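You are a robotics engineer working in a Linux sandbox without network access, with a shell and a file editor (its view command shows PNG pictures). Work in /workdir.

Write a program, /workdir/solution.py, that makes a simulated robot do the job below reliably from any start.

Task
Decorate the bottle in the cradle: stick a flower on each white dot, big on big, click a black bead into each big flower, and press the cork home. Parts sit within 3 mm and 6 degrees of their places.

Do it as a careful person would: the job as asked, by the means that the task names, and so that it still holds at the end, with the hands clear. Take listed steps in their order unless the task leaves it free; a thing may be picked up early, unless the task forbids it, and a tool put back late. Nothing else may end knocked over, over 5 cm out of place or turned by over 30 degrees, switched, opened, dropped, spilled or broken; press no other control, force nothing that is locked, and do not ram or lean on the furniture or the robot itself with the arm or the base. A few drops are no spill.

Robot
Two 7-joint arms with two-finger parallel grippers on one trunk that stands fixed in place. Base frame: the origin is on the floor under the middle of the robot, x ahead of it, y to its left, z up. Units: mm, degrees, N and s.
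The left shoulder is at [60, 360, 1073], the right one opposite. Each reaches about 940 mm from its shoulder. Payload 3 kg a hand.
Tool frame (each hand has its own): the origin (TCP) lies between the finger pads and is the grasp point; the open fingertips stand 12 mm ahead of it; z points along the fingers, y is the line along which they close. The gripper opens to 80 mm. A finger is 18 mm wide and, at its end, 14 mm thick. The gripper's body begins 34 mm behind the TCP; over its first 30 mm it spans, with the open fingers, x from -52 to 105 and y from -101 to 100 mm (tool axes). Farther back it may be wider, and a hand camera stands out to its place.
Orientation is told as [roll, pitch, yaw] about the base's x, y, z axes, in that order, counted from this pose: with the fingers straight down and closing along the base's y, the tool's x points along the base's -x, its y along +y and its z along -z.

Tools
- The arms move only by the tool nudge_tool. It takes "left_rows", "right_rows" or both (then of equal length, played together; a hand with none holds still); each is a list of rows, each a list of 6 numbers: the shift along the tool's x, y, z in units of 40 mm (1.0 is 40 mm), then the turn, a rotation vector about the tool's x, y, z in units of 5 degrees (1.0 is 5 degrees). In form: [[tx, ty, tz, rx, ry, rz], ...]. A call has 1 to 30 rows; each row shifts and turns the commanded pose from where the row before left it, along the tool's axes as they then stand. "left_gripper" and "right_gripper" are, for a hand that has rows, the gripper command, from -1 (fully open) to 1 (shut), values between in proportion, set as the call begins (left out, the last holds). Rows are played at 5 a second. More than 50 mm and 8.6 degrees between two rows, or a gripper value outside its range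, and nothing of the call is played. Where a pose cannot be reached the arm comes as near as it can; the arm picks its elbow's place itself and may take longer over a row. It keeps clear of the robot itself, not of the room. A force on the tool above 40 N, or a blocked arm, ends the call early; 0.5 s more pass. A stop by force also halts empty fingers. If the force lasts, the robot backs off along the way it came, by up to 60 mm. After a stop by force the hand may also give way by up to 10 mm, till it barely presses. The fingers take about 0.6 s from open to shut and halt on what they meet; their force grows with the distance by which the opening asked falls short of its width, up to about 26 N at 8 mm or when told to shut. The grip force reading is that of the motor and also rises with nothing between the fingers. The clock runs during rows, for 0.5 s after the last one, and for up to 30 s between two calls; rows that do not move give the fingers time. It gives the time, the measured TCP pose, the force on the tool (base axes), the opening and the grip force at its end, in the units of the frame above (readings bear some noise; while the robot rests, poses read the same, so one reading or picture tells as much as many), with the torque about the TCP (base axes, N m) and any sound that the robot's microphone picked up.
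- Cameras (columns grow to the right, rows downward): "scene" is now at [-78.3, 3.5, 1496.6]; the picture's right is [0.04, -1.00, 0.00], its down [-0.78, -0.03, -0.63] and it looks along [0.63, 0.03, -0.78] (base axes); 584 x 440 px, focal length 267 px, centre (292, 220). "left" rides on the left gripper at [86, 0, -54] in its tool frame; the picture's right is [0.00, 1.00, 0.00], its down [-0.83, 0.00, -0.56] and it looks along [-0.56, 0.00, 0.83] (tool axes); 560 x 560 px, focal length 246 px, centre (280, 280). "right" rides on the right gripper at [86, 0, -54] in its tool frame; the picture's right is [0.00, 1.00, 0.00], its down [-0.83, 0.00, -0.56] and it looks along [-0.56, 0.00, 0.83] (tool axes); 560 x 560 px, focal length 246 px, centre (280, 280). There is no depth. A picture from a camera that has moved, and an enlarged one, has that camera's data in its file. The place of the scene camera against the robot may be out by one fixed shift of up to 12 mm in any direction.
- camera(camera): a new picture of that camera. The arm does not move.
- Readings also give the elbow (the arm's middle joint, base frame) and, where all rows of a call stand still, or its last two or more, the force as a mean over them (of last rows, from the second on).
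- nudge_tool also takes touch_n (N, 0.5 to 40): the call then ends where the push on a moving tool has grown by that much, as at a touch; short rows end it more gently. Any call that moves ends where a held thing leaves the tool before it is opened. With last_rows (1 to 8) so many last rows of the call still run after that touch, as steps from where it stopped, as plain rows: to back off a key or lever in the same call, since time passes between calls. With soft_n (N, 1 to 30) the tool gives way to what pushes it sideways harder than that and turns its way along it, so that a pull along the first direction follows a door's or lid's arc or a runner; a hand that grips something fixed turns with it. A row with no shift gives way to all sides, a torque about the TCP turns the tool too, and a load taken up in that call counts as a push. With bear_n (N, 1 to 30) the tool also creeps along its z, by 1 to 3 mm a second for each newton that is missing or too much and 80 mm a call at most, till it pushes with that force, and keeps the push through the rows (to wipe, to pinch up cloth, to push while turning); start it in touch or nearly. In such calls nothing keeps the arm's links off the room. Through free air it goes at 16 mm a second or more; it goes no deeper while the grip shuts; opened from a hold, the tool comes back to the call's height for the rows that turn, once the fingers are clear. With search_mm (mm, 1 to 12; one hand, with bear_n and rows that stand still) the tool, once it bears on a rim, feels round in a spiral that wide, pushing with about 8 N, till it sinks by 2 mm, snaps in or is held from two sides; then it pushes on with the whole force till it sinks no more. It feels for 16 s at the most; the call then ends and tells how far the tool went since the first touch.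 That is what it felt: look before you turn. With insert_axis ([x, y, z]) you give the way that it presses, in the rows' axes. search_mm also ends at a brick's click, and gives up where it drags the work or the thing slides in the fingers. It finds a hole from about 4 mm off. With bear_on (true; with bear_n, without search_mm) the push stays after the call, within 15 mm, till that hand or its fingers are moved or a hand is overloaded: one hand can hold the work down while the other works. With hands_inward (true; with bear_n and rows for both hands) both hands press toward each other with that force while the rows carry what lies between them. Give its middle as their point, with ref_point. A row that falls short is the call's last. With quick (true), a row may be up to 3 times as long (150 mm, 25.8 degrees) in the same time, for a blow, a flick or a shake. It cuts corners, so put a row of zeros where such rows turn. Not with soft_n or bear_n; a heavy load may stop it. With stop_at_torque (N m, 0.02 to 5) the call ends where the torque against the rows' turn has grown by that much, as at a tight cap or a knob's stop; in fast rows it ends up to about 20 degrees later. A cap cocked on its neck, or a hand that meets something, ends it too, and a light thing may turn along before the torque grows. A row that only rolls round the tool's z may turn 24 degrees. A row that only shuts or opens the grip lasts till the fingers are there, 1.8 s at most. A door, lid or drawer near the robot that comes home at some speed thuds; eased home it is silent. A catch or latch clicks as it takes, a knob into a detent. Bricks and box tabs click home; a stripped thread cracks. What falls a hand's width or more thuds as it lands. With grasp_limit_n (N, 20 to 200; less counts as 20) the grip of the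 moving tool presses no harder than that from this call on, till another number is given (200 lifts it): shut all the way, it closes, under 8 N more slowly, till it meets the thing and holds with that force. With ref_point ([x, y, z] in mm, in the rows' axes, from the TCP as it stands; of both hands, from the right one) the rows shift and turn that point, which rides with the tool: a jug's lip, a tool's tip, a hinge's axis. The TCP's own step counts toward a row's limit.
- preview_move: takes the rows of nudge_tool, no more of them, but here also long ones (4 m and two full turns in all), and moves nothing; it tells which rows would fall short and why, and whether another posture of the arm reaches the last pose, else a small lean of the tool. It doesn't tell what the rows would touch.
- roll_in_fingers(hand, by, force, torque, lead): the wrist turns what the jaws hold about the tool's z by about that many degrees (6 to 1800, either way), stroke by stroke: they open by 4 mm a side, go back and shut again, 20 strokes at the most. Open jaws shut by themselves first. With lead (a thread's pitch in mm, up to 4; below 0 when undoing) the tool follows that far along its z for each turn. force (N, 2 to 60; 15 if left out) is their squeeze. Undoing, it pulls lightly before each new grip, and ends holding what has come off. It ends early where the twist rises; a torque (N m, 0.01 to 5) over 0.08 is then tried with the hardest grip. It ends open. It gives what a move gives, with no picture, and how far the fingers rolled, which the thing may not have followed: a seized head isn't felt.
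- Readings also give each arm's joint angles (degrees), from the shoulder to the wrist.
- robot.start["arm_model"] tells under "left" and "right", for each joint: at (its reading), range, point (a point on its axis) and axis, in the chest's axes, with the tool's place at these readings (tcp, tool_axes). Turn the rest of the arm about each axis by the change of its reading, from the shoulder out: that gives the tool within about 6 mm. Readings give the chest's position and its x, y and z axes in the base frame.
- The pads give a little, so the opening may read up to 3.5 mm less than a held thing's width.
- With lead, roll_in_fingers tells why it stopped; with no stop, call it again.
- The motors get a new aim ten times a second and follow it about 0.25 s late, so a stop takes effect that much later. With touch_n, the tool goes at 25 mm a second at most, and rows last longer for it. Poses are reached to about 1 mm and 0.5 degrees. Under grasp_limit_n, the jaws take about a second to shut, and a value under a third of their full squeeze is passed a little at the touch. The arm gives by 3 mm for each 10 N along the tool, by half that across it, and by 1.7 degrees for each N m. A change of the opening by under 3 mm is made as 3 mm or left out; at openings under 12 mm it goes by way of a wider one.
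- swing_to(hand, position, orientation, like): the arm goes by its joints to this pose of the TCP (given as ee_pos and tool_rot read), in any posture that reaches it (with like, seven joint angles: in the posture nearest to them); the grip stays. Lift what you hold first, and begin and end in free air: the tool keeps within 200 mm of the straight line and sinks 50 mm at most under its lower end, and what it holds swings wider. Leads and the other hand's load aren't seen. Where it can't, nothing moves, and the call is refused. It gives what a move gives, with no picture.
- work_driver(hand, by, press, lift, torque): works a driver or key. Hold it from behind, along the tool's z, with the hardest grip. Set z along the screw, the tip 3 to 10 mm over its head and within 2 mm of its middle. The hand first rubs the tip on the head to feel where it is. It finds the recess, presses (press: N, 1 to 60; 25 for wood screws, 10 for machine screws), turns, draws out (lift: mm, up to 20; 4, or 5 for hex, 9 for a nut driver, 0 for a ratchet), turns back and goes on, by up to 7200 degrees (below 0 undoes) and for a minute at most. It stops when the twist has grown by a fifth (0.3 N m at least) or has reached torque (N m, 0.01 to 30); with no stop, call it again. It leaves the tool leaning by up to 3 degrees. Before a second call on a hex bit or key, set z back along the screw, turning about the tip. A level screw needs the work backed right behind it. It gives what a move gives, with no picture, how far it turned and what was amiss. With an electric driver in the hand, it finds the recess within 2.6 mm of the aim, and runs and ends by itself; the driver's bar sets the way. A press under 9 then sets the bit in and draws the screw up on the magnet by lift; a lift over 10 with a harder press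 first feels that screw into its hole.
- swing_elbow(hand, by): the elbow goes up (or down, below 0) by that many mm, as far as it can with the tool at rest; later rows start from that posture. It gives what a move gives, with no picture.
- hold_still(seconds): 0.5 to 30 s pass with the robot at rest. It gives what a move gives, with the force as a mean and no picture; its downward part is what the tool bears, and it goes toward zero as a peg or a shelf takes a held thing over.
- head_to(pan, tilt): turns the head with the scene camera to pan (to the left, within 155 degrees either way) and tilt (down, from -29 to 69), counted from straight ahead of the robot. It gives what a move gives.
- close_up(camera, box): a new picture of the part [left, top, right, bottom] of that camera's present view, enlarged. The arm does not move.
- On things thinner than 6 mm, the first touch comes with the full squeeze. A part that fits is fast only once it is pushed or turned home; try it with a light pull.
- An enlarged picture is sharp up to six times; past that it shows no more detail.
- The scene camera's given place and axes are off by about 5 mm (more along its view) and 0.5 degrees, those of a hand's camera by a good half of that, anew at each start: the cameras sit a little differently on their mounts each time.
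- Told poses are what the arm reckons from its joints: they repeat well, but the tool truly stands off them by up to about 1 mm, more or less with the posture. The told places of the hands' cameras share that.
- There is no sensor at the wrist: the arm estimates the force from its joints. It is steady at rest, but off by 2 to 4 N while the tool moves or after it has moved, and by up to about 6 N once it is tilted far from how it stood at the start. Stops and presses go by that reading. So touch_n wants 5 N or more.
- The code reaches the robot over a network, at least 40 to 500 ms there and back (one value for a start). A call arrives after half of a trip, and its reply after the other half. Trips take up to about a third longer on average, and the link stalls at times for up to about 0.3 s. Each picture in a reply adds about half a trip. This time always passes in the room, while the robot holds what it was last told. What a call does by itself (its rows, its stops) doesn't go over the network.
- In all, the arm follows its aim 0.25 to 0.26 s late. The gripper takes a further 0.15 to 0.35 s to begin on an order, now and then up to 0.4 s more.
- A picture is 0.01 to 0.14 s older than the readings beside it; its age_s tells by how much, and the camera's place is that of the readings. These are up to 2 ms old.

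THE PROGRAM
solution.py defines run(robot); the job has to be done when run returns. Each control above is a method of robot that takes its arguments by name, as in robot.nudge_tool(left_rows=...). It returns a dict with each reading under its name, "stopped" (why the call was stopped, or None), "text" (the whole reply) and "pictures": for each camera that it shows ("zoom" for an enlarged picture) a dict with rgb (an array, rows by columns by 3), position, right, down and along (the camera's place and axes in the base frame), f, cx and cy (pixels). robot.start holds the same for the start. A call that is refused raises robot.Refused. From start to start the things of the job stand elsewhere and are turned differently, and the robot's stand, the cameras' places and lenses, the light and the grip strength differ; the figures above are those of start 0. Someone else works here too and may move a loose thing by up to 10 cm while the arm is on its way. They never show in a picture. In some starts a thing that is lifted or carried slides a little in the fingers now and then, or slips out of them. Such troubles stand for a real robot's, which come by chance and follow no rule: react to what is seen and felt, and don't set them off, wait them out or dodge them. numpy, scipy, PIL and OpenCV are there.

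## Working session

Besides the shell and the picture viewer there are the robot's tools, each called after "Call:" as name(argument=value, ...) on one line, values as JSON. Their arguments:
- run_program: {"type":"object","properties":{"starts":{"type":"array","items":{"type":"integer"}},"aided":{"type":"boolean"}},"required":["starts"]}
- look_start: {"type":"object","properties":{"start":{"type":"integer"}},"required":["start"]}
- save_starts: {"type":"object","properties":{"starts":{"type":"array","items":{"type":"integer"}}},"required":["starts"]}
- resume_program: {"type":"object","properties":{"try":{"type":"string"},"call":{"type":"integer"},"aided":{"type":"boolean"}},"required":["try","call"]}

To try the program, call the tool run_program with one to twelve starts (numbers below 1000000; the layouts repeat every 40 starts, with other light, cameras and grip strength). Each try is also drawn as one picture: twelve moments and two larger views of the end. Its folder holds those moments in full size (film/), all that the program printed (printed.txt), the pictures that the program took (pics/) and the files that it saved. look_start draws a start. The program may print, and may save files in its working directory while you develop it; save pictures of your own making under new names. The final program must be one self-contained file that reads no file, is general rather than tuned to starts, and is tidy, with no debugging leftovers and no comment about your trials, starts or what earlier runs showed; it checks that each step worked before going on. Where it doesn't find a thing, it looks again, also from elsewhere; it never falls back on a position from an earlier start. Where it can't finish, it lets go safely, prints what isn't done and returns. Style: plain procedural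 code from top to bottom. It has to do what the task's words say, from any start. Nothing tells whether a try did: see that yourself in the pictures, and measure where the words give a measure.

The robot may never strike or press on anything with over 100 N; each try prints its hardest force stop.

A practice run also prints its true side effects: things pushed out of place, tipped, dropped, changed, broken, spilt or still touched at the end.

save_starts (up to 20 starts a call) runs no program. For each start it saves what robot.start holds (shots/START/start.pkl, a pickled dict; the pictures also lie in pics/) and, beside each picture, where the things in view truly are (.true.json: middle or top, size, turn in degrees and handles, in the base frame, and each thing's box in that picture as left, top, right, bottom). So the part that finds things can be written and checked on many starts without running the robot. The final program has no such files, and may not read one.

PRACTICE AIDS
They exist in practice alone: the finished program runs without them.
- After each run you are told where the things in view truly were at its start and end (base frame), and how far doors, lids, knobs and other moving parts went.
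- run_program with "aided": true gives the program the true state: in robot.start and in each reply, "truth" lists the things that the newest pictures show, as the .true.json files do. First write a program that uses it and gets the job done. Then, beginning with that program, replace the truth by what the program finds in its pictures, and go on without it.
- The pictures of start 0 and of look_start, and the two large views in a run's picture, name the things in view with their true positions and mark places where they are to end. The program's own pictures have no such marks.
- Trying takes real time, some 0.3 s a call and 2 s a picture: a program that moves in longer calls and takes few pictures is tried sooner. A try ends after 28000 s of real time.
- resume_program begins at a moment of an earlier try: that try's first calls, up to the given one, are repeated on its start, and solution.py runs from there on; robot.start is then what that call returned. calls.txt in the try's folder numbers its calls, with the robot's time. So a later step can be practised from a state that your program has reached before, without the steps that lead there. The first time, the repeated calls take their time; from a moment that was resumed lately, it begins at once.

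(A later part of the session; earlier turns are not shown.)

View /workdir/pics/m1.png

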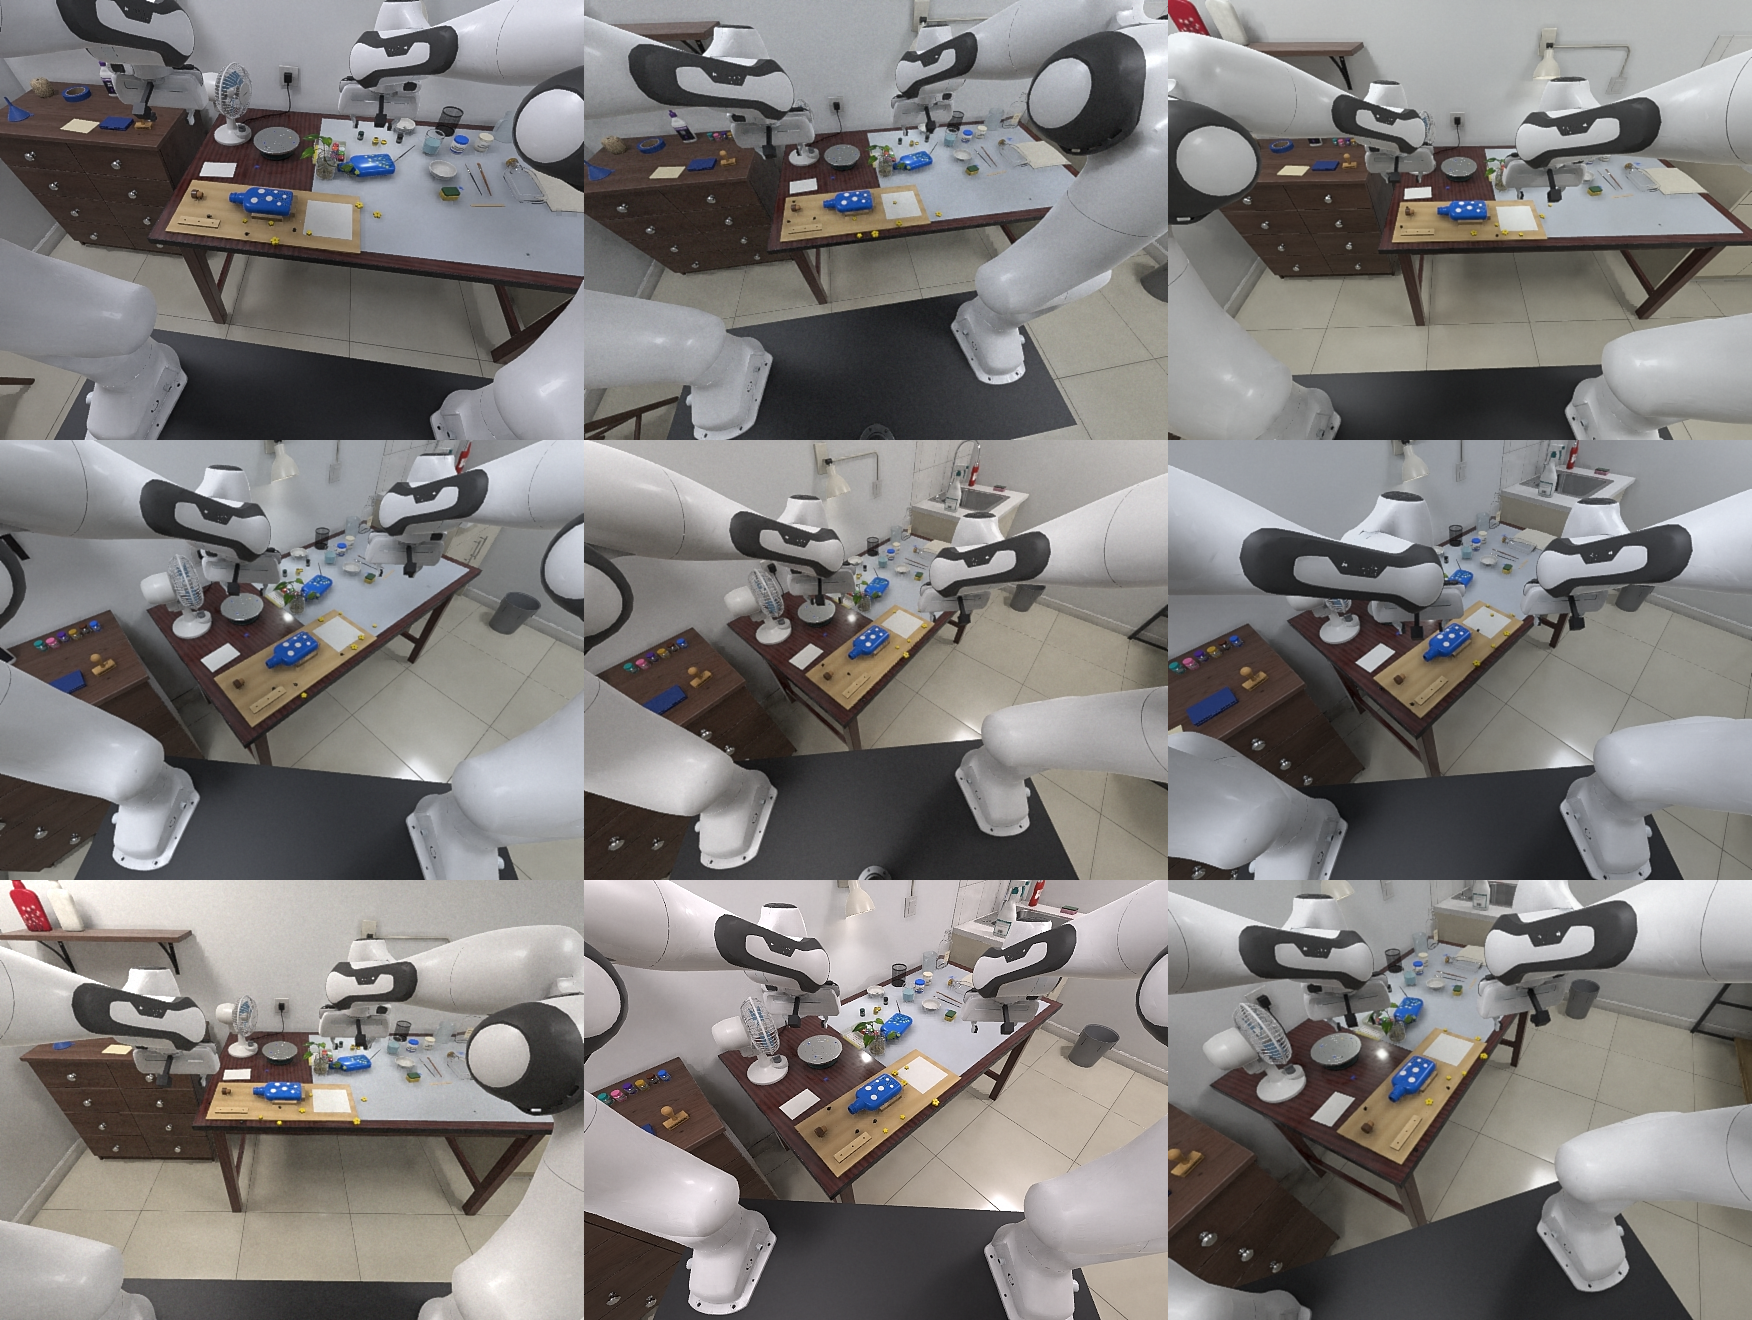

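```bash
cd /workdir; mkdir -p dev; cat > dev/base.py <<'E'
import numpy as np, cv2, pickle, json, time
from scipy.spatial.transform import Rotation as Rot
R0=np.diag([-1.,1.,-1.])
S={}
def rot_of(rpy): return Rot.from_euler('xyz',rpy,degrees=True).as_matrix()@R0
def rpy_of(R): return Rot.from_matrix(R@R0.T).as_euler('xyz',degrees=True)
def Rz(a): return Rot.from_euler('z',a,degrees=True).as_matrix()
def tool(yaw,pitch=0): return rot_of([0,pitch,yaw])
def pose(h):
    r=S['r']; return np.array(r[h+'_ee_pos']),rot_of(r[h+'_tool_rot'])
def rows_to(p0,Ra,p1,Rb,step=45,turn=8):
    rv=Rot.from_matrix(Ra.T@Rb).as_rotvec()
    n=max(1,int(np.ceil(max(np.linalg.norm(p1-p0)/step,np.degrees(np.linalg.norm(rv))/turn))))
    rows=[];R=Ra
    for i in range(n):
        rows.append(list(R.T@(p1-p0)/n/40)+list(np.degrees(rv)/n/5))
        R=R@Rot.from_rotvec(rv/n).as_matrix()
    return [[float(v) for v in r] for r in rows]
def move(h,p,R=None,grip=None,step=45,still=0,**kw):
    p0,Ra=pose(h)
    if R is None: R=Ra
    rows=rows_to(p0,Ra,np.array(p,float),R,step)+[[0]*6]*still
    while rows:
        a={h+'_rows':rows[:30]}
        if grip is not None: a[h+'_gripper']=grip
        S['r']=r=S['robot'].nudge_tool(**a,**kw)
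        rows=rows[30:]
        if r['stopped']: print('stopped',r['stopped']);break
    q,Q=pose(h)
    print(h,'t',r['t'],'to',np.round(p,1),'err',np.round(q-p,1),'rot err %.2f'%np.degrees(np.linalg.norm(Rot.from_matrix(Q.T@R).as_rotvec())),'F',r[h+'_wrist_force'],'open',r[h+'_opening'],'g',r[h+'_gripper_force'],list(r['pictures']))
    return r
def proj(pic,P):
    d=np.array(P,float)-np.array(pic['position'])
    z=d@np.array(pic['along'])
    return np.stack([pic['cx']+pic['f']*(d@np.array(pic['right']))/z,pic['cy']+pic['f']*(d@np.array(pic['down']))/z],-1)
def truth(r,name): return [t for t in r['truth'] if t['name']==name]
E
cat > dev/ex1.py <<'E'
def zoom(h,P,half):
    pic=S['r']['pictures'][h]
    u,v=proj(pic,P)
    r=S['robot'].close_up(camera=h,box=[int(u-half),int(v-half),int(u+half),int(v+half)])
    z=r['pictures']['zoom']; print('zoom',z['rgb'].shape,z['f'],z['cx'],z['cy'],[int(u-half),int(v-half),int(u+half),int(v+half)])
def look(h,P,yaw,dist,pitch=0):
    R=tool(yaw,pitch)
    cam=np.array([86,0,-54.]); al=np.array([-.5631,0,.8264])
    p=np.array(P,float)-R@(cam+al*dist)
    t=time.time()
    move(h,p,R)
    print('took',time.time()-t)
def run(robot):
    S['robot']=robot;S['r']=robot.start
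    print(json.dumps(robot.start['truth'])[:300])
    h='left'
    look(h,[560,76,813],45,220,pitch=20)
    print(S['r']['text'])
    zoom(h,[560,76,813],140)
    zoom(h,[560,76,813],70)
    look(h,[434,65,773],45,150,pitch=0)
    zoom(h,[434,65,773],47)
    look(h,[475,232,775],45,150,pitch=0)
    zoom(h,[475,232,775],47)
    zoom(h,[520,219,773],47)
    zoom(h,[408,234,785],70)
    look(h,[408,234,785],45,170,pitch=0)
    zoom(h,[408,234,785],70)
    move(h,pose(h)[0]+[0,0,80])
    look(h,[490,146,791],-45,200,pitch=-15)
    zoom(h,[490,146,791],70)
E
cat dev/base.py dev/ex1.py > solution.py
```

```text
(no output)
```

Call:
run_program(starts=[0], aided=true)

```text
start 0: the program crashed; ended at 2 s after 1 calls; force stops 0; side effects: none; picture: runs/004_start0/film.png
truly, at the start (base frame, mm): big resin flower middle [434.0, 65.0, 773.0], turned -110.0 degrees; big resin flower middle [834.0, -210.0, 764.0], turned -100.0 degrees; big resin flower middle [586.0, -82.0, 773.0], turned 13.0 degrees; small resin flower middle [520.0, 219.0, 773.0], turned -60.0 degrees; small resin flower middle [628.0, -184.0, 773.0], turned 162.0 degrees; small resin flower middle [747.0, -103.0, 775.0], turned 62.0 degrees; centre bead middle [475.0, 232.0, 775.0], turned -119.0 degrees; centre bead middle [486.0, -60.0, 775.0], turned 107.0 degrees; bottle cork middle [408.0, 234.0, 785.0], turned -134.0 degrees; fan vanes middle [715.0, 474.0, 959.0], turned to 0.0 degrees (shut 0.0, open 180.0); stem-painted bottle middle [560.0, 76.0, 791.0], turned 45.0 degrees; test card middle [537.0, 340.0, 760.0], turned -40.0 degrees; flower project board middle [559.0, 36.0, 776.0], turned -45.0 degrees; banding wheel plate middle [785.0, 304.0, 809.0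], turned to -0.0 degrees (shut 0.0, open 180.0); money plant middle [860.0, 74.0, 842.0], turned -45.0 degrees; banding wheel middle [785.0, 304.0, 777.0], turned -45.0 degrees
truly, at the end (base frame, mm): big resin flower middle [434.0, 65.0, 773.0], turned -110.0 degrees; big resin flower middle [834.0, -210.0, 764.0], turned -100.0 degrees; big resin flower middle [586.0, -82.0, 773.0], turned 13.0 degrees; small resin flower middle [520.0, 219.0, 773.0], turned -60.0 degrees; small resin flower middle [628.0, -184.0, 773.0], turned 162.0 degrees; small resin flower middle [747.0, -103.0, 775.0], turned 62.0 degrees; centre bead middle [475.0, 232.0, 775.0], turned -119.0 degrees; centre bead middle [486.0, -60.0, 775.0], turned 107.0 degrees; bottle cork middle [408.0, 234.0, 785.0], turned -134.0 degrees; stem-painted bottle middle [560.0, 76.0, 791.0], turned 45.0 degrees; flower project board middle [559.0, 36.0, 776.0], turned -45.0 degrees; money plant middle [860.0, 74.0, 842.0], turned -45.0 degrees; plant jar middle [841.0, 74.0, 804.0], turned -45.0 degrees; test card middle [537.0, 340.0, 760.0], turned -40.0 degrees; banding wheel plate middle [785.0, 304.0, 809.0], turned to -0.0 degrees (shut 0.0, open 180.0); banding wheel middle [785.0, 304.0, 777.0], turned -45.0 degrees
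truly, parts that move: fan vanes turns from 0 (shut) to 180 (open) degrees: 0 at the start, 0 to 0 on the way, 0 at the end; banding wheel plate turns from 0 (shut) to 180 (open) degrees: -0 at the start, -0 to -0 on the way, -0 at the end
[{"name": "big resin flower", "centre": [434.0, 65.0, 773.0], "size": [27.0, 26.0, 9.0], "yaw": -110.0, "tilt": 0, "foot_top_z": [769.0, 778.0]}, {"name": "big resin flower", "centre": [834.0, -210.0, 764.0], "size": [27.0, 26.0, 9.0], "yaw": -100.0, "tilt": 0, "foot_top_z": [760.0, 769.0]}, {"name"
left t 2.1 to [565.7  81.7 946.1] err [-0.4 -0.5  0.6] rot err 0.28 F [0.5, 0.2, 1.2] open 79.9 g 0.1 []
took 1.2531168460845947
t: 2.1
left_ee_pos: [565.3, 81.2, 946.7]
left_tool_rot: [0.0, 20.2, 45.2]
left_wrist_force: [0.5, 0.2, 1.2]
left_wrist_torque: [0.13, 0.0, 0.01]
left_opening: 79.9
left_gripper_force: 0.1
left_joint angles: [14.0, 17.7, 10.6, 114.2, 18.8, 57.2, 58.1]
left_elbow: [223.9, 302.9, 1349.1]
right_ee_pos: [592.6, -312.5, 1029.3]
right_tool_rot: [0.0, -0.1, 0.1]
right_wrist_force: [1.2, -0.5, -0.8]
right_wrist_torque: [0.16, 0.27, -0.07]
right_opening: 79.9
right_gripper_force: 0.1
right_joint angles: [4.2, 0.4, 0.9, 124.5, -0.1, 55.0, 5.0]
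right_elbow: [144.0, -352.9, 1388.0]
left joints allow a turn about the tool's z of: [310.0, -60.0]
chest position: [-0.2, 0.1, 1073.1]
chest axes: [[1.0, -0.0001, 0.0002], [0.0001, 1.0, -0.0001], [-0.0002, 0.0001, 1.0]]
head pan, tilt: [2.3, 51.1]
Traceback (most recent call last):
  File "solution.py", line 55, in run
    zoom(h,[560,76,813],140)
    ~~~~^^^^^^^^^^^^^^^^^^^^
  File "solution.py", line 38, in zoom
    pic=S['r']['pictures'][h]
        ~~~~~~~~~~~~~~~~~~^^^
KeyError: 'left'
```

```bash
cd /workdir; python3 - <<'E'
s=open('dev/ex1.py').read()
s=s.replace("pic=S['r']['pictures'][h]","pic=S['pic']").replace("    print('took',time.time()-t)","    r=S['robot'].camera(camera=h);S['pic']=r['pictures'][h];print('took',time.time()-t,r['t'] if 't' in r else r.keys())")
open('dev/ex1.py','w').write(s)
E
cat dev/base.py dev/ex1.py > solution.py
```

```text
(no output)
```

Call:
run_program(starts=[0], aided=true)

```text
start 0: the program ran to its end; ended at 17 s after 19 calls; force stops 0; side effects: none; picture: runs/005_start0/film.png
truly, at the start (base frame, mm): big resin flower middle [434.0, 65.0, 773.0], turned -110.0 degrees; big resin flower middle [834.0, -210.0, 764.0], turned -100.0 degrees; big resin flower middle [586.0, -82.0, 773.0], turned 13.0 degrees; small resin flower middle [520.0, 219.0, 773.0], turned -60.0 degrees; small resin flower middle [628.0, -184.0, 773.0], turned 162.0 degrees; small resin flower middle [747.0, -103.0, 775.0], turned 62.0 degrees; centre bead middle [475.0, 232.0, 775.0], turned -119.0 degrees; centre bead middle [486.0, -60.0, 775.0], turned 107.0 degrees; bottle cork middle [408.0, 234.0, 785.0], turned -134.0 degrees; fan vanes middle [715.0, 474.0, 959.0], turned to 0.0 degrees (shut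 0.0, open 180.0); stem-painted bottle middle [560.0, 76.0, 791.0], turned 45.0 degrees; test card middle [537.0, 340.0, 760.0], turned -40.0 degrees; flower project board middle [559.0, 36.0, 776.0], turned -45.0 degrees; banding wheel plate middle [785.0, 304.0, 809.0], turned to -0.0 degrees (shut 0.0, open 180.0); money plant middle [860.0, 74.0, 842.0], turned -45.0 degrees; banding wheel middle [785.0, 304.0, 777.0], turned -45.0 degrees
truly, at the end (base frame, mm): big resin flower middle [434.0, 65.0, 773.0], turned -110.0 degrees; big resin flower middle [834.0, -210.0, 764.0], turned -100.0 degrees; big resin flower middle [586.0, -82.0, 773.0], turned 13.0 degrees; small resin flower middle [520.0, 219.0, 773.0], turned -60.0 degrees; small resin flower middle [628.0, -184.0, 773.0], turned 162.0 degrees; small resin flower middle [747.0, -103.0, 775.0], turned 62.0 degrees; centre bead middle [322.0, 73.0, 766.0], turned 138.0 degrees; centre bead middle [475.0, 232.0, 775.0], turned -119.0 degrees; centre bead middle [486.0, -60.0, 775.0], turned 107.0 degrees; bottle cork middle [408.0, 234.0, 785.0], turned -134.0 degrees; stem-painted bottle middle [560.0, 76.0, 791.0], turned 45.0 degrees; test card middle [537.0, 340.0, 760.0], turned -40.0 degrees; flower project board middle [559.0, 36.0, 776.0], turned -45.0 degrees; banding wheel plate middle [785.0, 304.0, 809.0], turned to -0.0 degrees (shut 0.0, open 180.0); banding wheel middle [785.0, 304.0, 777.0], turned -45.0 degrees; money plant middle [860.0, 74.0, 842.0], turned -45.0 degrees
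truly, parts that move: fan vanes turns from 0 (shut) to 180 (open) degrees: 0 at the start, 0 to 0 on the way, 0 at the end; banding wheel plate turns from 0 (shut) to 180 (open) degrees: -0 at the start, -0 to -0 on the way, -0 at the end; fan speed dial turns from 0 (shut) to 120 (open) degrees: 0 at the start, 0 to 0 on the way, 0 at the end
0, "tilt": 0, "foot_top_z": [769.0, 778.0]}, {"name": "big resin flower", "centre": [834.0, -210.0, 764.0], "size": [27.0, 26.0, 9.0], "yaw": -100.0, "tilt": 0, "foot_top_z": [760.0, 769.0]}, {"name"
left t 2.1 to [565.7  81.7 946.1] err [-0.  -0.4 -0.2] rot err 0.35 F [0.2, 0.2, 1.2] open 79.9 g 0.1 []
took 2.0005455017089844 dict_keys(['stopped', 'text', 'taken', 'truth', 'pictures'])
t: 2.1
left_ee_pos: [565.7, 81.3, 945.9]
left_tool_rot: [0.1, 20.2, 45.3]
left_wrist_force: [0.2, 0.2, 1.2]
left_wrist_torque: [0.06, 0.0, 0.06]
left_opening: 79.9
left_gripper_force: 0.1
left_joint angles: [14.0, 17.9, 10.6, 114.0, 18.7, 57.3, 58.2]
left_elbow: [224.9, 302.9, 1349.1]
right_ee_pos: [592.7, -312.5, 1029.3]
right_tool_rot: [0.0, -0.1, 0.1]
right_wrist_force: [0.9, -0.5, -0.1]
right_wrist_torque: [0.14, 0.18, 0.0]
right_opening: 79.9
right_gripper_force: 0.1
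right_joint angles: [4.2, 0.4, 0.9, 124.5, -0.1, 55.0, 5.0]
right_elbow: [143.9, -351.9, 1387.8]
left joints allow a turn about the tool's z of: [310.0, -60.0]
chest position: [-0.2, -0.0, 1073.1]
chest axes: [[1.0, 0.0, 0.0001], [0.0, 1.0, 0.0], [-0.0001, 0.0, 1.0]]
head pan, tilt: [2.3, 51.1]
zoom (560, 560, 3) 493.0 280.0 278.0 [140, 141, 420, 421]
zoom (560, 560, 3) 986.0 280.0 276.0 [210, 211, 350, 351]
left t 5.0 to [435.1  66.1 843. ] err [-0.3  1.5 -0.4] rot err 0.54 F [1.0, 0.4, 1.5] open 79.9 g 0.1 []
took 1.9160504341125488 dict_keys(['stopped', 'text', 'taken', 'truth', 'pictures'])
zoom (560, 560, 3) 1468.5 286.0 280.0 [232, 233, 326, 327]
left t 7.5 to [476.1 233.1 845. ] err [0.1 0.3 0.3] rot err 0.41 F [0.6, -1.0, 0.0] open 79.9 g 0.0 []
took 1.5649969577789307 dict_keys(['stopped', 'text', 'taken', 'truth', 'pictures'])
zoom (560, 560, 3) 1468.5 286.0 280.0 [232, 233, 326, 327]
zoom (560, 560, 3) 1468.5 649.4 119.1 [171, 260, 265, 354]
zoom (560, 560, 3) 986.0 -128.0 552.0 [312, 142, 452, 282]
left t 10.5 to [401.1 227.1 871.5] err [ 0.3 -0.2 -0.8] rot err 0.36 F [0.7, -0.4, -0.2] open 79.9 g 0.1 []
took 1.4185996055603027 dict_keys(['stopped', 'text', 'taken', 'truth', 'pictures'])
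zoom (560, 560, 3) 986.0 280.0 276.0 [210, 211, 350, 351]
left t 12.6 to [401.4 226.9 950.7] err [-0.4  0.   0.6] rot err 0.17 F [0.8, -0.2, 0.2] open 79.9 g 0.0 []
left t 15.8 to [451.5 184.5 891.6] err [ 0.3 -0.3  0.3] rot err 0.42 F [0.9, 0.4, -0.6] open 79.9 g 0.1 []
took 2.832552194595337 dict_keys(['stopped', 'text', 'taken', 'truth', 'pictures'])
zoom (560, 560, 3) 986.0 280.0 288.0 [210, 208, 350, 348]
```

```bash
cd /workdir; ls runs/005_start0 runs/005_start0/pics; cat runs/005_start0/calls.txt | cut -c1-200; cat > mont.py <<'E'
import sys
from PIL import Image, ImageDraw
out=sys.argv[1]; n=int(sys.argv[2]); sz=int(sys.argv[3]); fs=sys.argv[4:]
W=Image.new('RGB',(sz*n,sz*((len(fs)+n-1)//n)))
for i,f in enumerate(fs):
    im=Image.open(f).convert('RGB'); im.thumbnail((sz,sz),Image.LANCZOS)
    ImageDraw.Draw(im).text((3,3),f.split('/')[-1],fill=(255,0,0))
    W.paste(im,((i%n)*sz,(i//n)*sz))
W.save(out)
E
python3 mont.py pics/m.png 3 560 $(ls runs/005_start0/pics/*.png | tail -n 13 | head -n 9)
```

```text
runs/005_start0:
calls.txt
film
film.png
pics
printed.txt
solution.py

runs/005_start0/pics:
000_left.json
000_left.png
000_right.json
000_right.png
000_scene.json
000_scene.png
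002_left.json
002_left.png
003_zoom.json
003_zoom.png
004_zoom.json
004_zoom.png
007_left.json
007_left.png
008_zoom.json
008_zoom.png
010_left.json
010_left.png
011_zoom.json
011_zoom.png
012_zoom.json
012_zoom.png
013_zoom.json
013_zoom.png
016_left.json
016_left.png
017_zoom.json
017_zoom.png
021_left.json
021_left.png
022_zoom.json
022_zoom.png
1 2.1 s nudge_tool
2 2.4 s camera
3 2.8 s close_up
4 3.2 s close_up
5 5.0 s nudge_tool
6 5.4 s camera
7 5.8 s close_up
8 7.5 s nudge_tool
9 7.8 s camera
10 8.3 s close_up
11 8.7 s close_up
12 9.1 s close_up
13 10.5 s nudge_tool
14 10.8 s camera
15 11.2 s close_up
16 12.6 s nudge_tool
17 15.8 s nudge_tool
18 16.1 s camera
19 16.6 s close_up
```

View /workdir/pics/m.png

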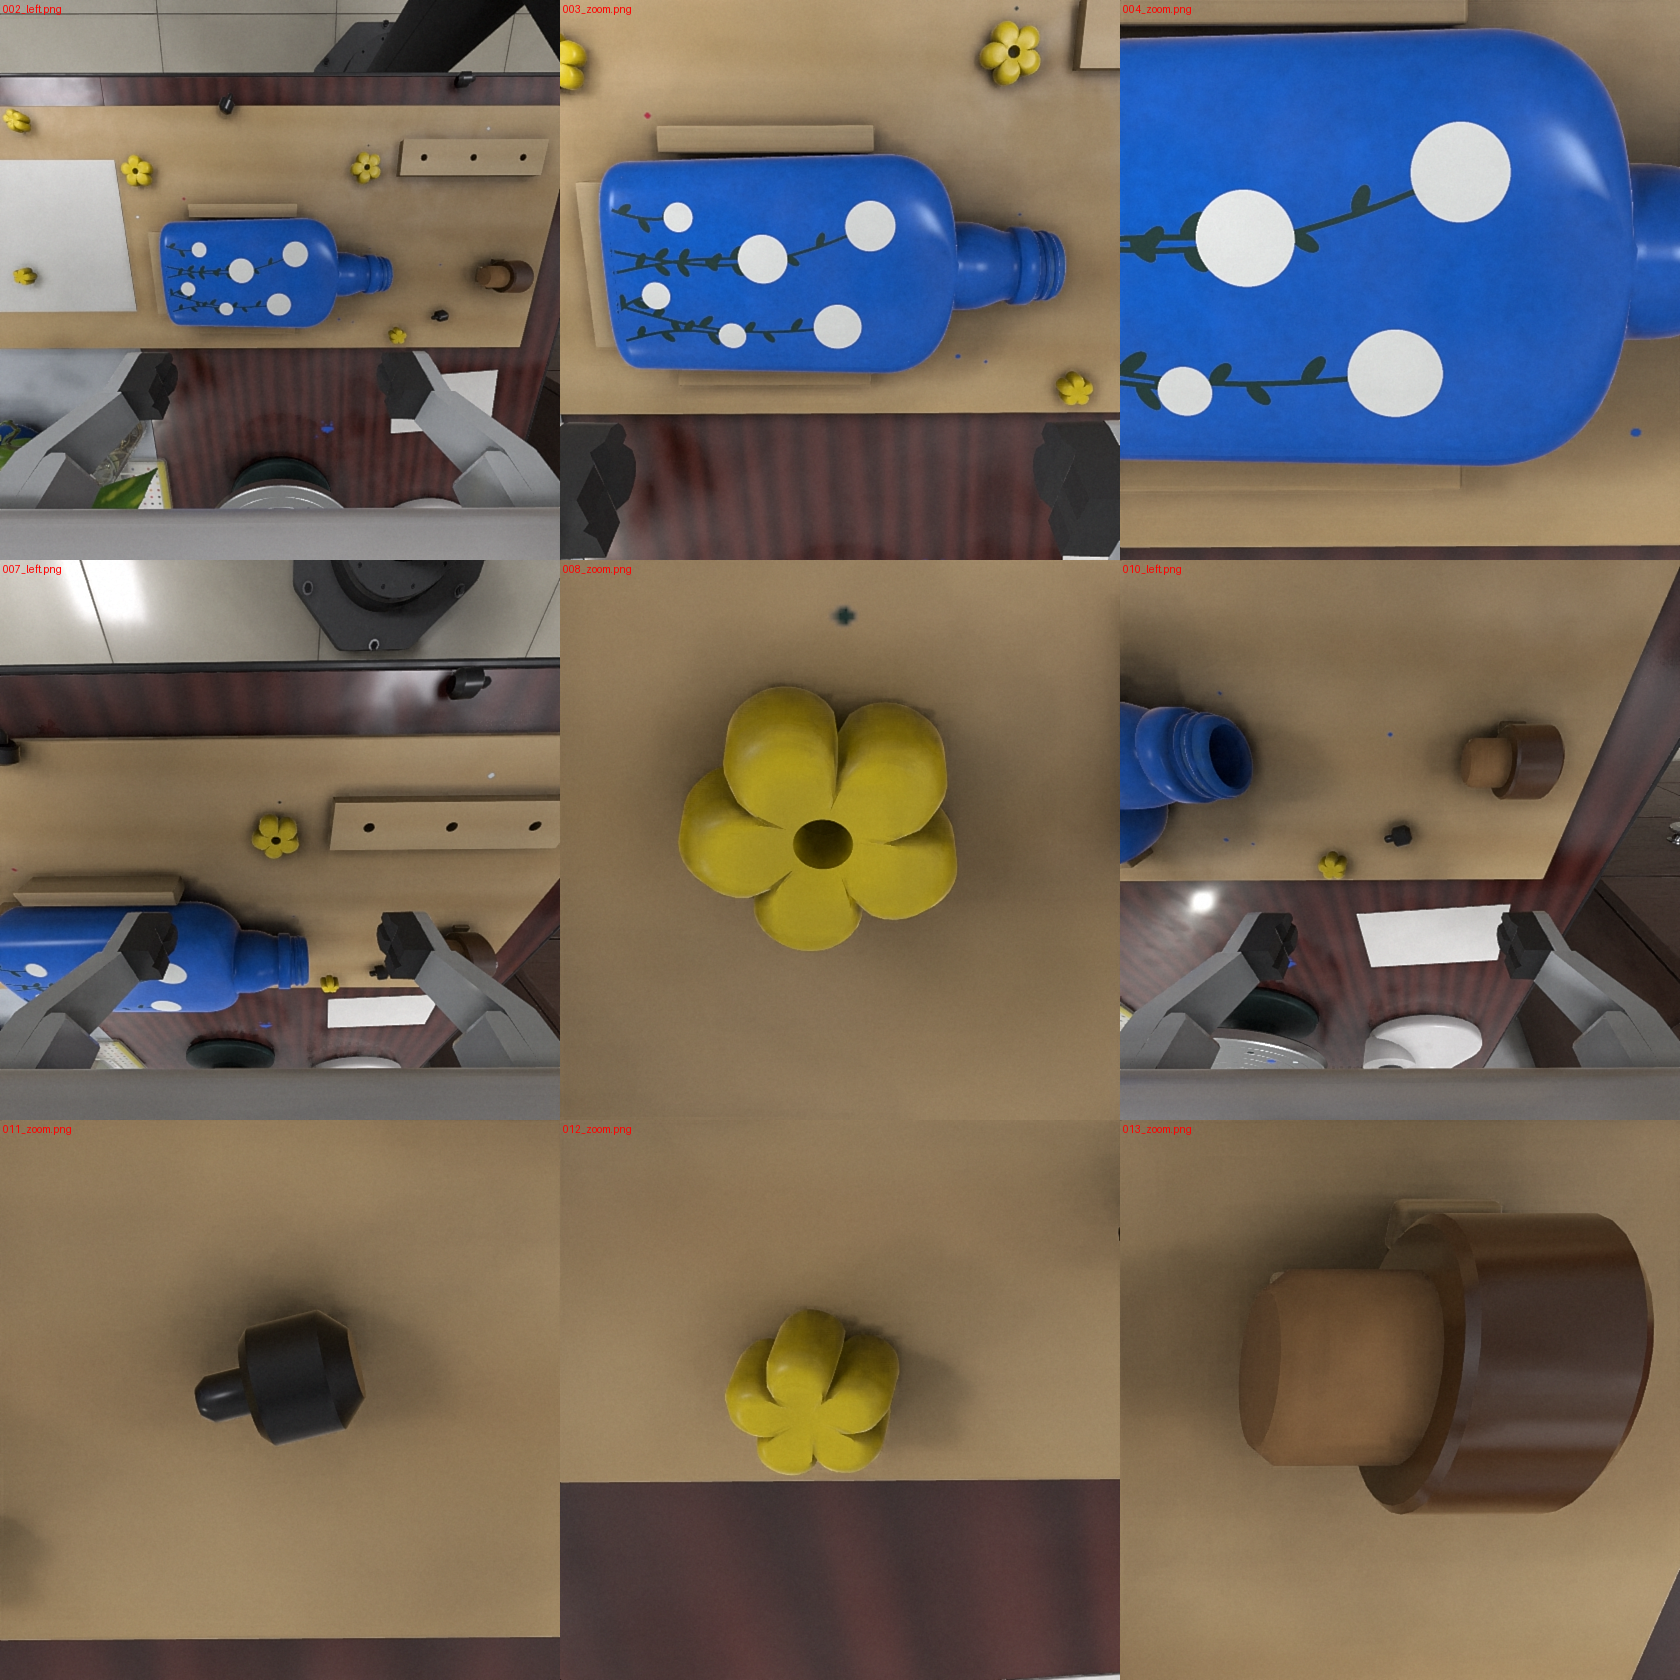

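```bash
cd /workdir; python3 mont.py pics/m.png 2 560 runs/005_start0/pics/{016_left,017_zoom,021_left,022_zoom}.png; ls runs/005_start0/film
```

```text
00_0s.png
01_0s.png
02_5s.png
03_5s.png
04_5s.png
05_10s.png
06_10s.png
07_16s.png
08_16s.png
09_16s.png
10_17s.png
11_17s.png
```

View /workdir/pics/m.png

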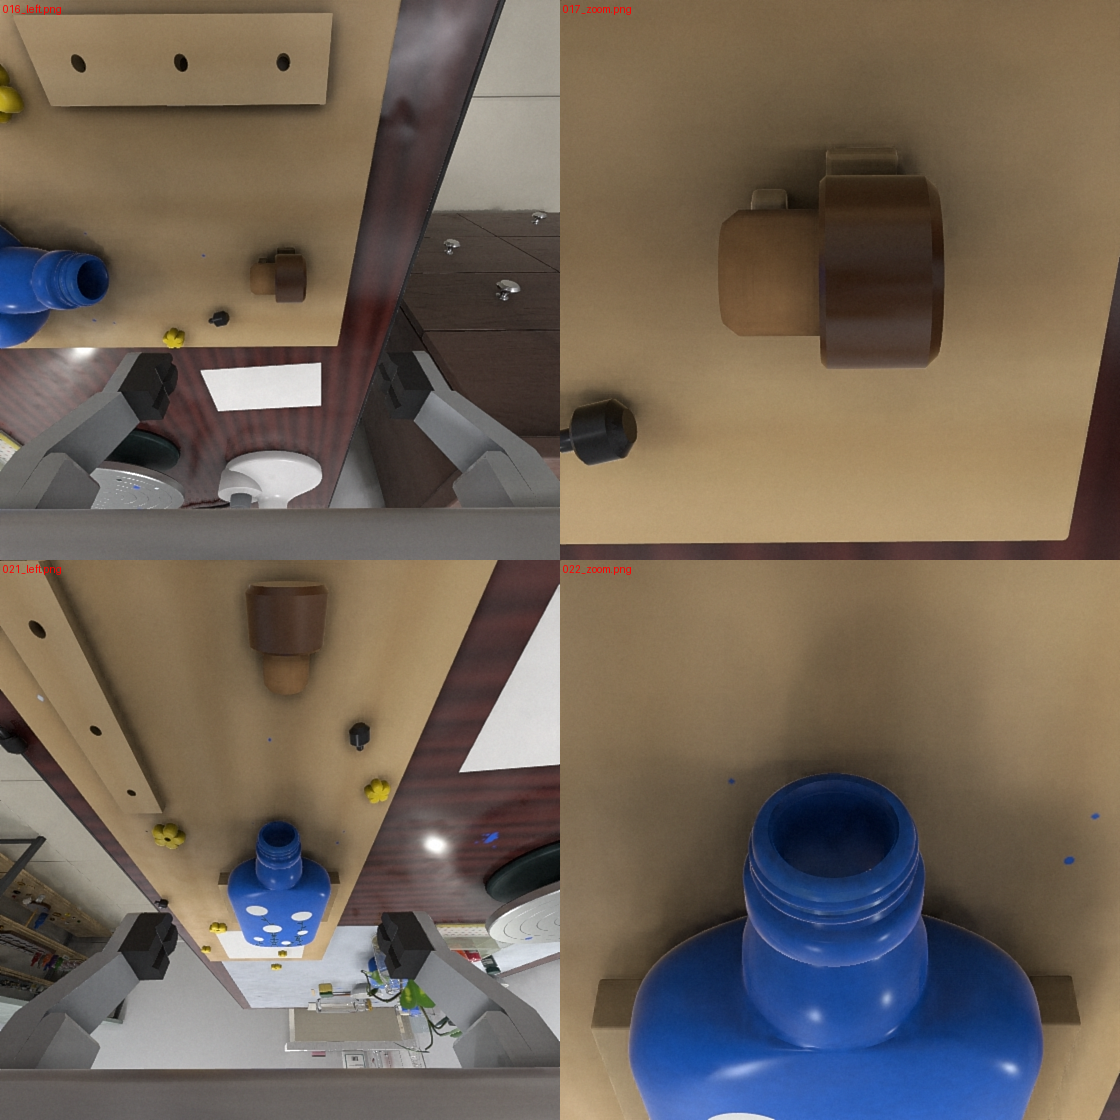

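View /workdir/runs/005_start0/film.png

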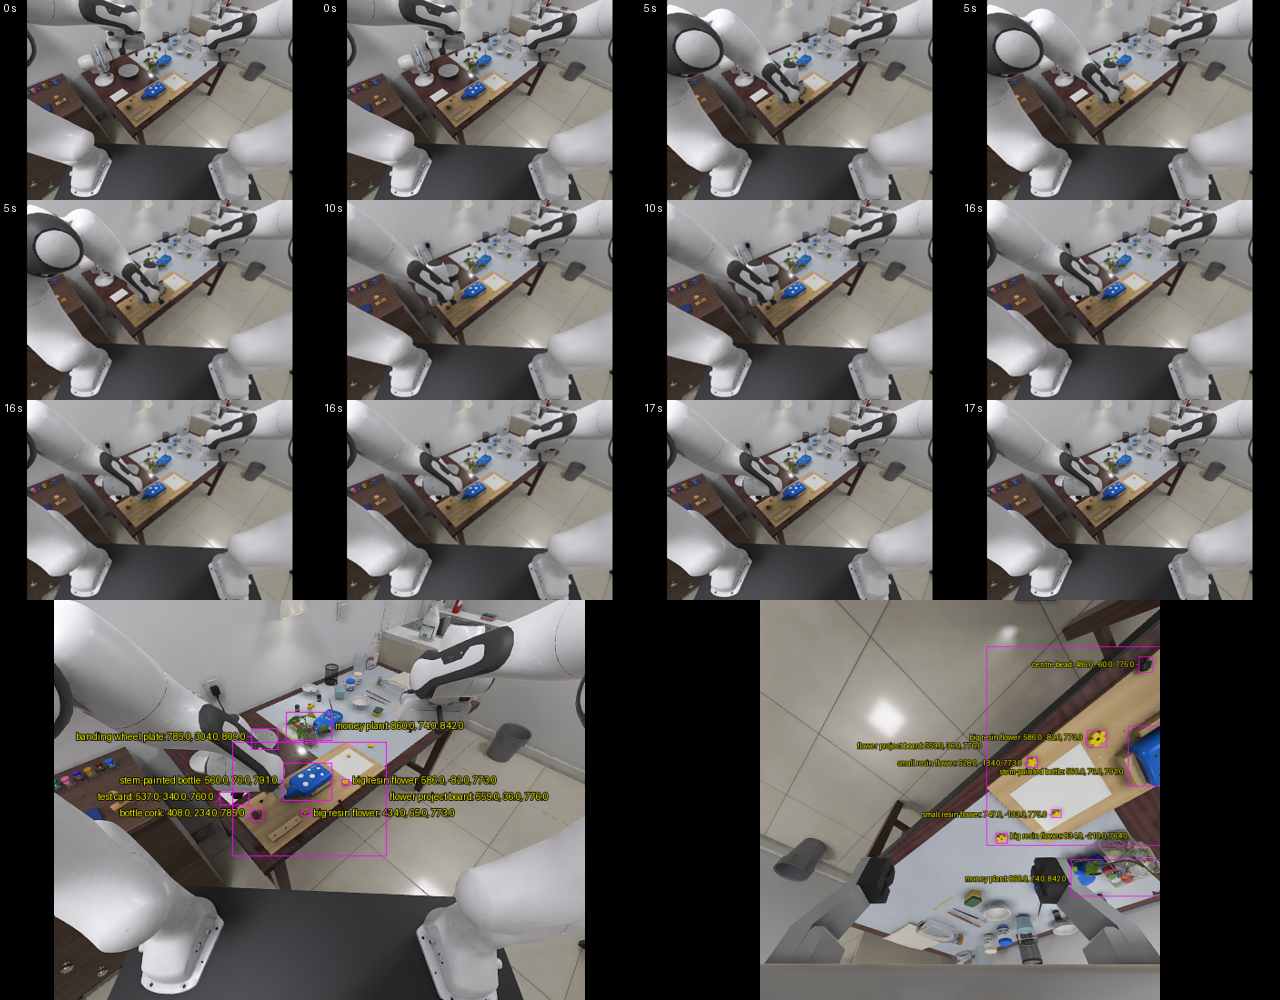

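```bash
cd /workdir; cat > dev/ex2.py <<'E'
def run(robot):
    S['robot']=robot;S['r']=robot.start
    move('left',[520,150,1100],tool(0))
    R=tool(90,-55.7)
    cam=np.array([86,0,-54.])
    move('right',np.array([500,-250,1130])-R@cam,R)
    r=robot.camera(camera='right')
    robot.close_up(camera='right',box=[180,180,380,380])
    robot.close_up(camera='right',box=[240,210,340,310])
    move('left',[520,150,1100],tool(90),grip=0.5)
    robot.close_up(camera='right',box=[180,180,380,380])
    robot.close_up(camera='right',box=[240,210,340,310])
    robot.close_up(camera='left',box=[210,300,350,440])
    move('left',[520,150,1100],tool(90),grip=1,still=3)
    robot.close_up(camera='left',box=[210,300,350,440])
    robot.camera(camera='left')
    print(robot.preview_move(left_rows=[[0,0,0,0,0,1]])['text'])
    print(robot.preview_move(left_rows=[[-20,0,0,0,0,1]]))
E
cat dev/base.py dev/ex2.py > solution.py
```

```text
(no output)
```

Call:
run_program(starts=[0])

```text
start 0: the program ran to its end; ended at 14 s after 14 calls; force stops 0; side effects: none; picture: runs/006_start0/film.png
truly, at the start (base frame, mm): big resin flower middle [434.0, 65.0, 773.0], turned -110.0 degrees; big resin flower middle [834.0, -210.0, 764.0], turned -100.0 degrees; big resin flower middle [586.0, -82.0, 773.0], turned 13.0 degrees; small resin flower middle [520.0, 219.0, 773.0], turned -60.0 degrees; small resin flower middle [628.0, -184.0, 773.0], turned 162.0 degrees; small resin flower middle [747.0, -103.0, 775.0], turned 62.0 degrees; centre bead middle [475.0, 232.0, 775.0], turned -119.0 degrees; centre bead middle [486.0, -60.0, 775.0], turned 107.0 degrees; bottle cork middle [408.0, 234.0, 785.0], turned -134.0 degrees; fan vanes middle [715.0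, 474.0, 959.0], turned to 0.0 degrees (shut 0.0, open 180.0); stem-painted bottle middle [560.0, 76.0, 791.0], turned 45.0 degrees; test card middle [537.0, 340.0, 760.0], turned -40.0 degrees; flower project board middle [559.0, 36.0, 776.0], turned -45.0 degrees; banding wheel plate middle [785.0, 304.0, 809.0], turned to -0.0 degrees (shut 0.0, open 180.0); money plant middle [860.0, 74.0, 842.0], turned -45.0 degrees; banding wheel middle [785.0, 304.0, 777.0], turned -45.0 degrees
truly, at the end (base frame, mm): big resin flower middle [434.0, 65.0, 773.0], turned -110.0 degrees; big resin flower middle [586.0, -82.0, 773.0], turned 13.0 degrees; small resin flower middle [520.0, 219.0, 773.0], turned -60.0 degrees; centre bead middle [322.0, 73.0, 766.0], turned 138.0 degrees; centre bead middle [475.0, 232.0, 775.0], turned -119.0 degrees; bottle cork middle [408.0, 234.0, 785.0], turned -134.0 degrees; stem-painted bottle middle [560.0, 76.0, 791.0], turned 45.0 degrees; flower project board middle [559.0, 36.0, 776.0], turned -45.0 degrees; test card middle [537.0, 340.0, 760.0], turned -40.0 degrees; fan vanes middle [715.0, 474.0, 959.0], turned to 0.0 degrees (shut 0.0, open 180.0); money plant middle [860.0, 74.0, 842.0], turned -45.0 degrees; banding wheel plate middle [785.0, 304.0, 809.0], turned to -0.0 degrees (shut 0.0, open 180.0); plant jar middle [841.0, 74.0, 804.0], turned -45.0 degrees
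truly, parts that move: fan vanes turns from 0 (shut) to 180 (open) degrees: 0 at the start, 0 to 0 on the way, 0 at the end; banding wheel plate turns from 0 (shut) to 180 (open) degrees: -0 at the start, -0 to -0 on the way, -0 at the end
left t 1.1 to [ 520  150 1100] err [-0.1 -0.3 -0.7] rot err 0.17 F [0.3, -0.3, -0.6] open 79.9 g 0.1 []
right t 4.5 to [ 500.  -156.9 1170.6] err [-0.1  0.2 -0.1] rot err 0.44 F [-1.5, -3.8, -1.3] open 79.9 g 0.1 []
left t 9.1 to [ 520  150 1100] err [ 0.2 -0.4 -0.6] rot err 0.20 F [0.9, -0.1, 0.2] open 19.6 g 0.1 []
left t 12.1 to [ 520  150 1100] err [0.3 0.  0.6] rot err 0.30 F [1.1, -0.6, -0.8] open 0.0 g 20.4 []
every row is in reach
{'stopped': None, 'text': 'every row is in reach', 'every row is in reach': '', 'pictures': {}}
```

```bash
cd /workdir; ls runs/006_start0/pics/*.png; python3 mont.py pics/m.png 3 560 $(ls runs/006_start0/pics/*.png | tail -n 8 )
```

```text
runs/006_start0/pics/000_left.png
runs/006_start0/pics/000_right.png
runs/006_start0/pics/000_scene.png
runs/006_start0/pics/003_right.png
runs/006_start0/pics/004_zoom.png
runs/006_start0/pics/006_zoom.png
runs/006_start0/pics/008_zoom.png
runs/006_start0/pics/009_zoom.png
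runs/006_start0/pics/010_zoom.png
runs/006_start0/pics/013_zoom.png
runs/006_start0/pics/014_left.png
```

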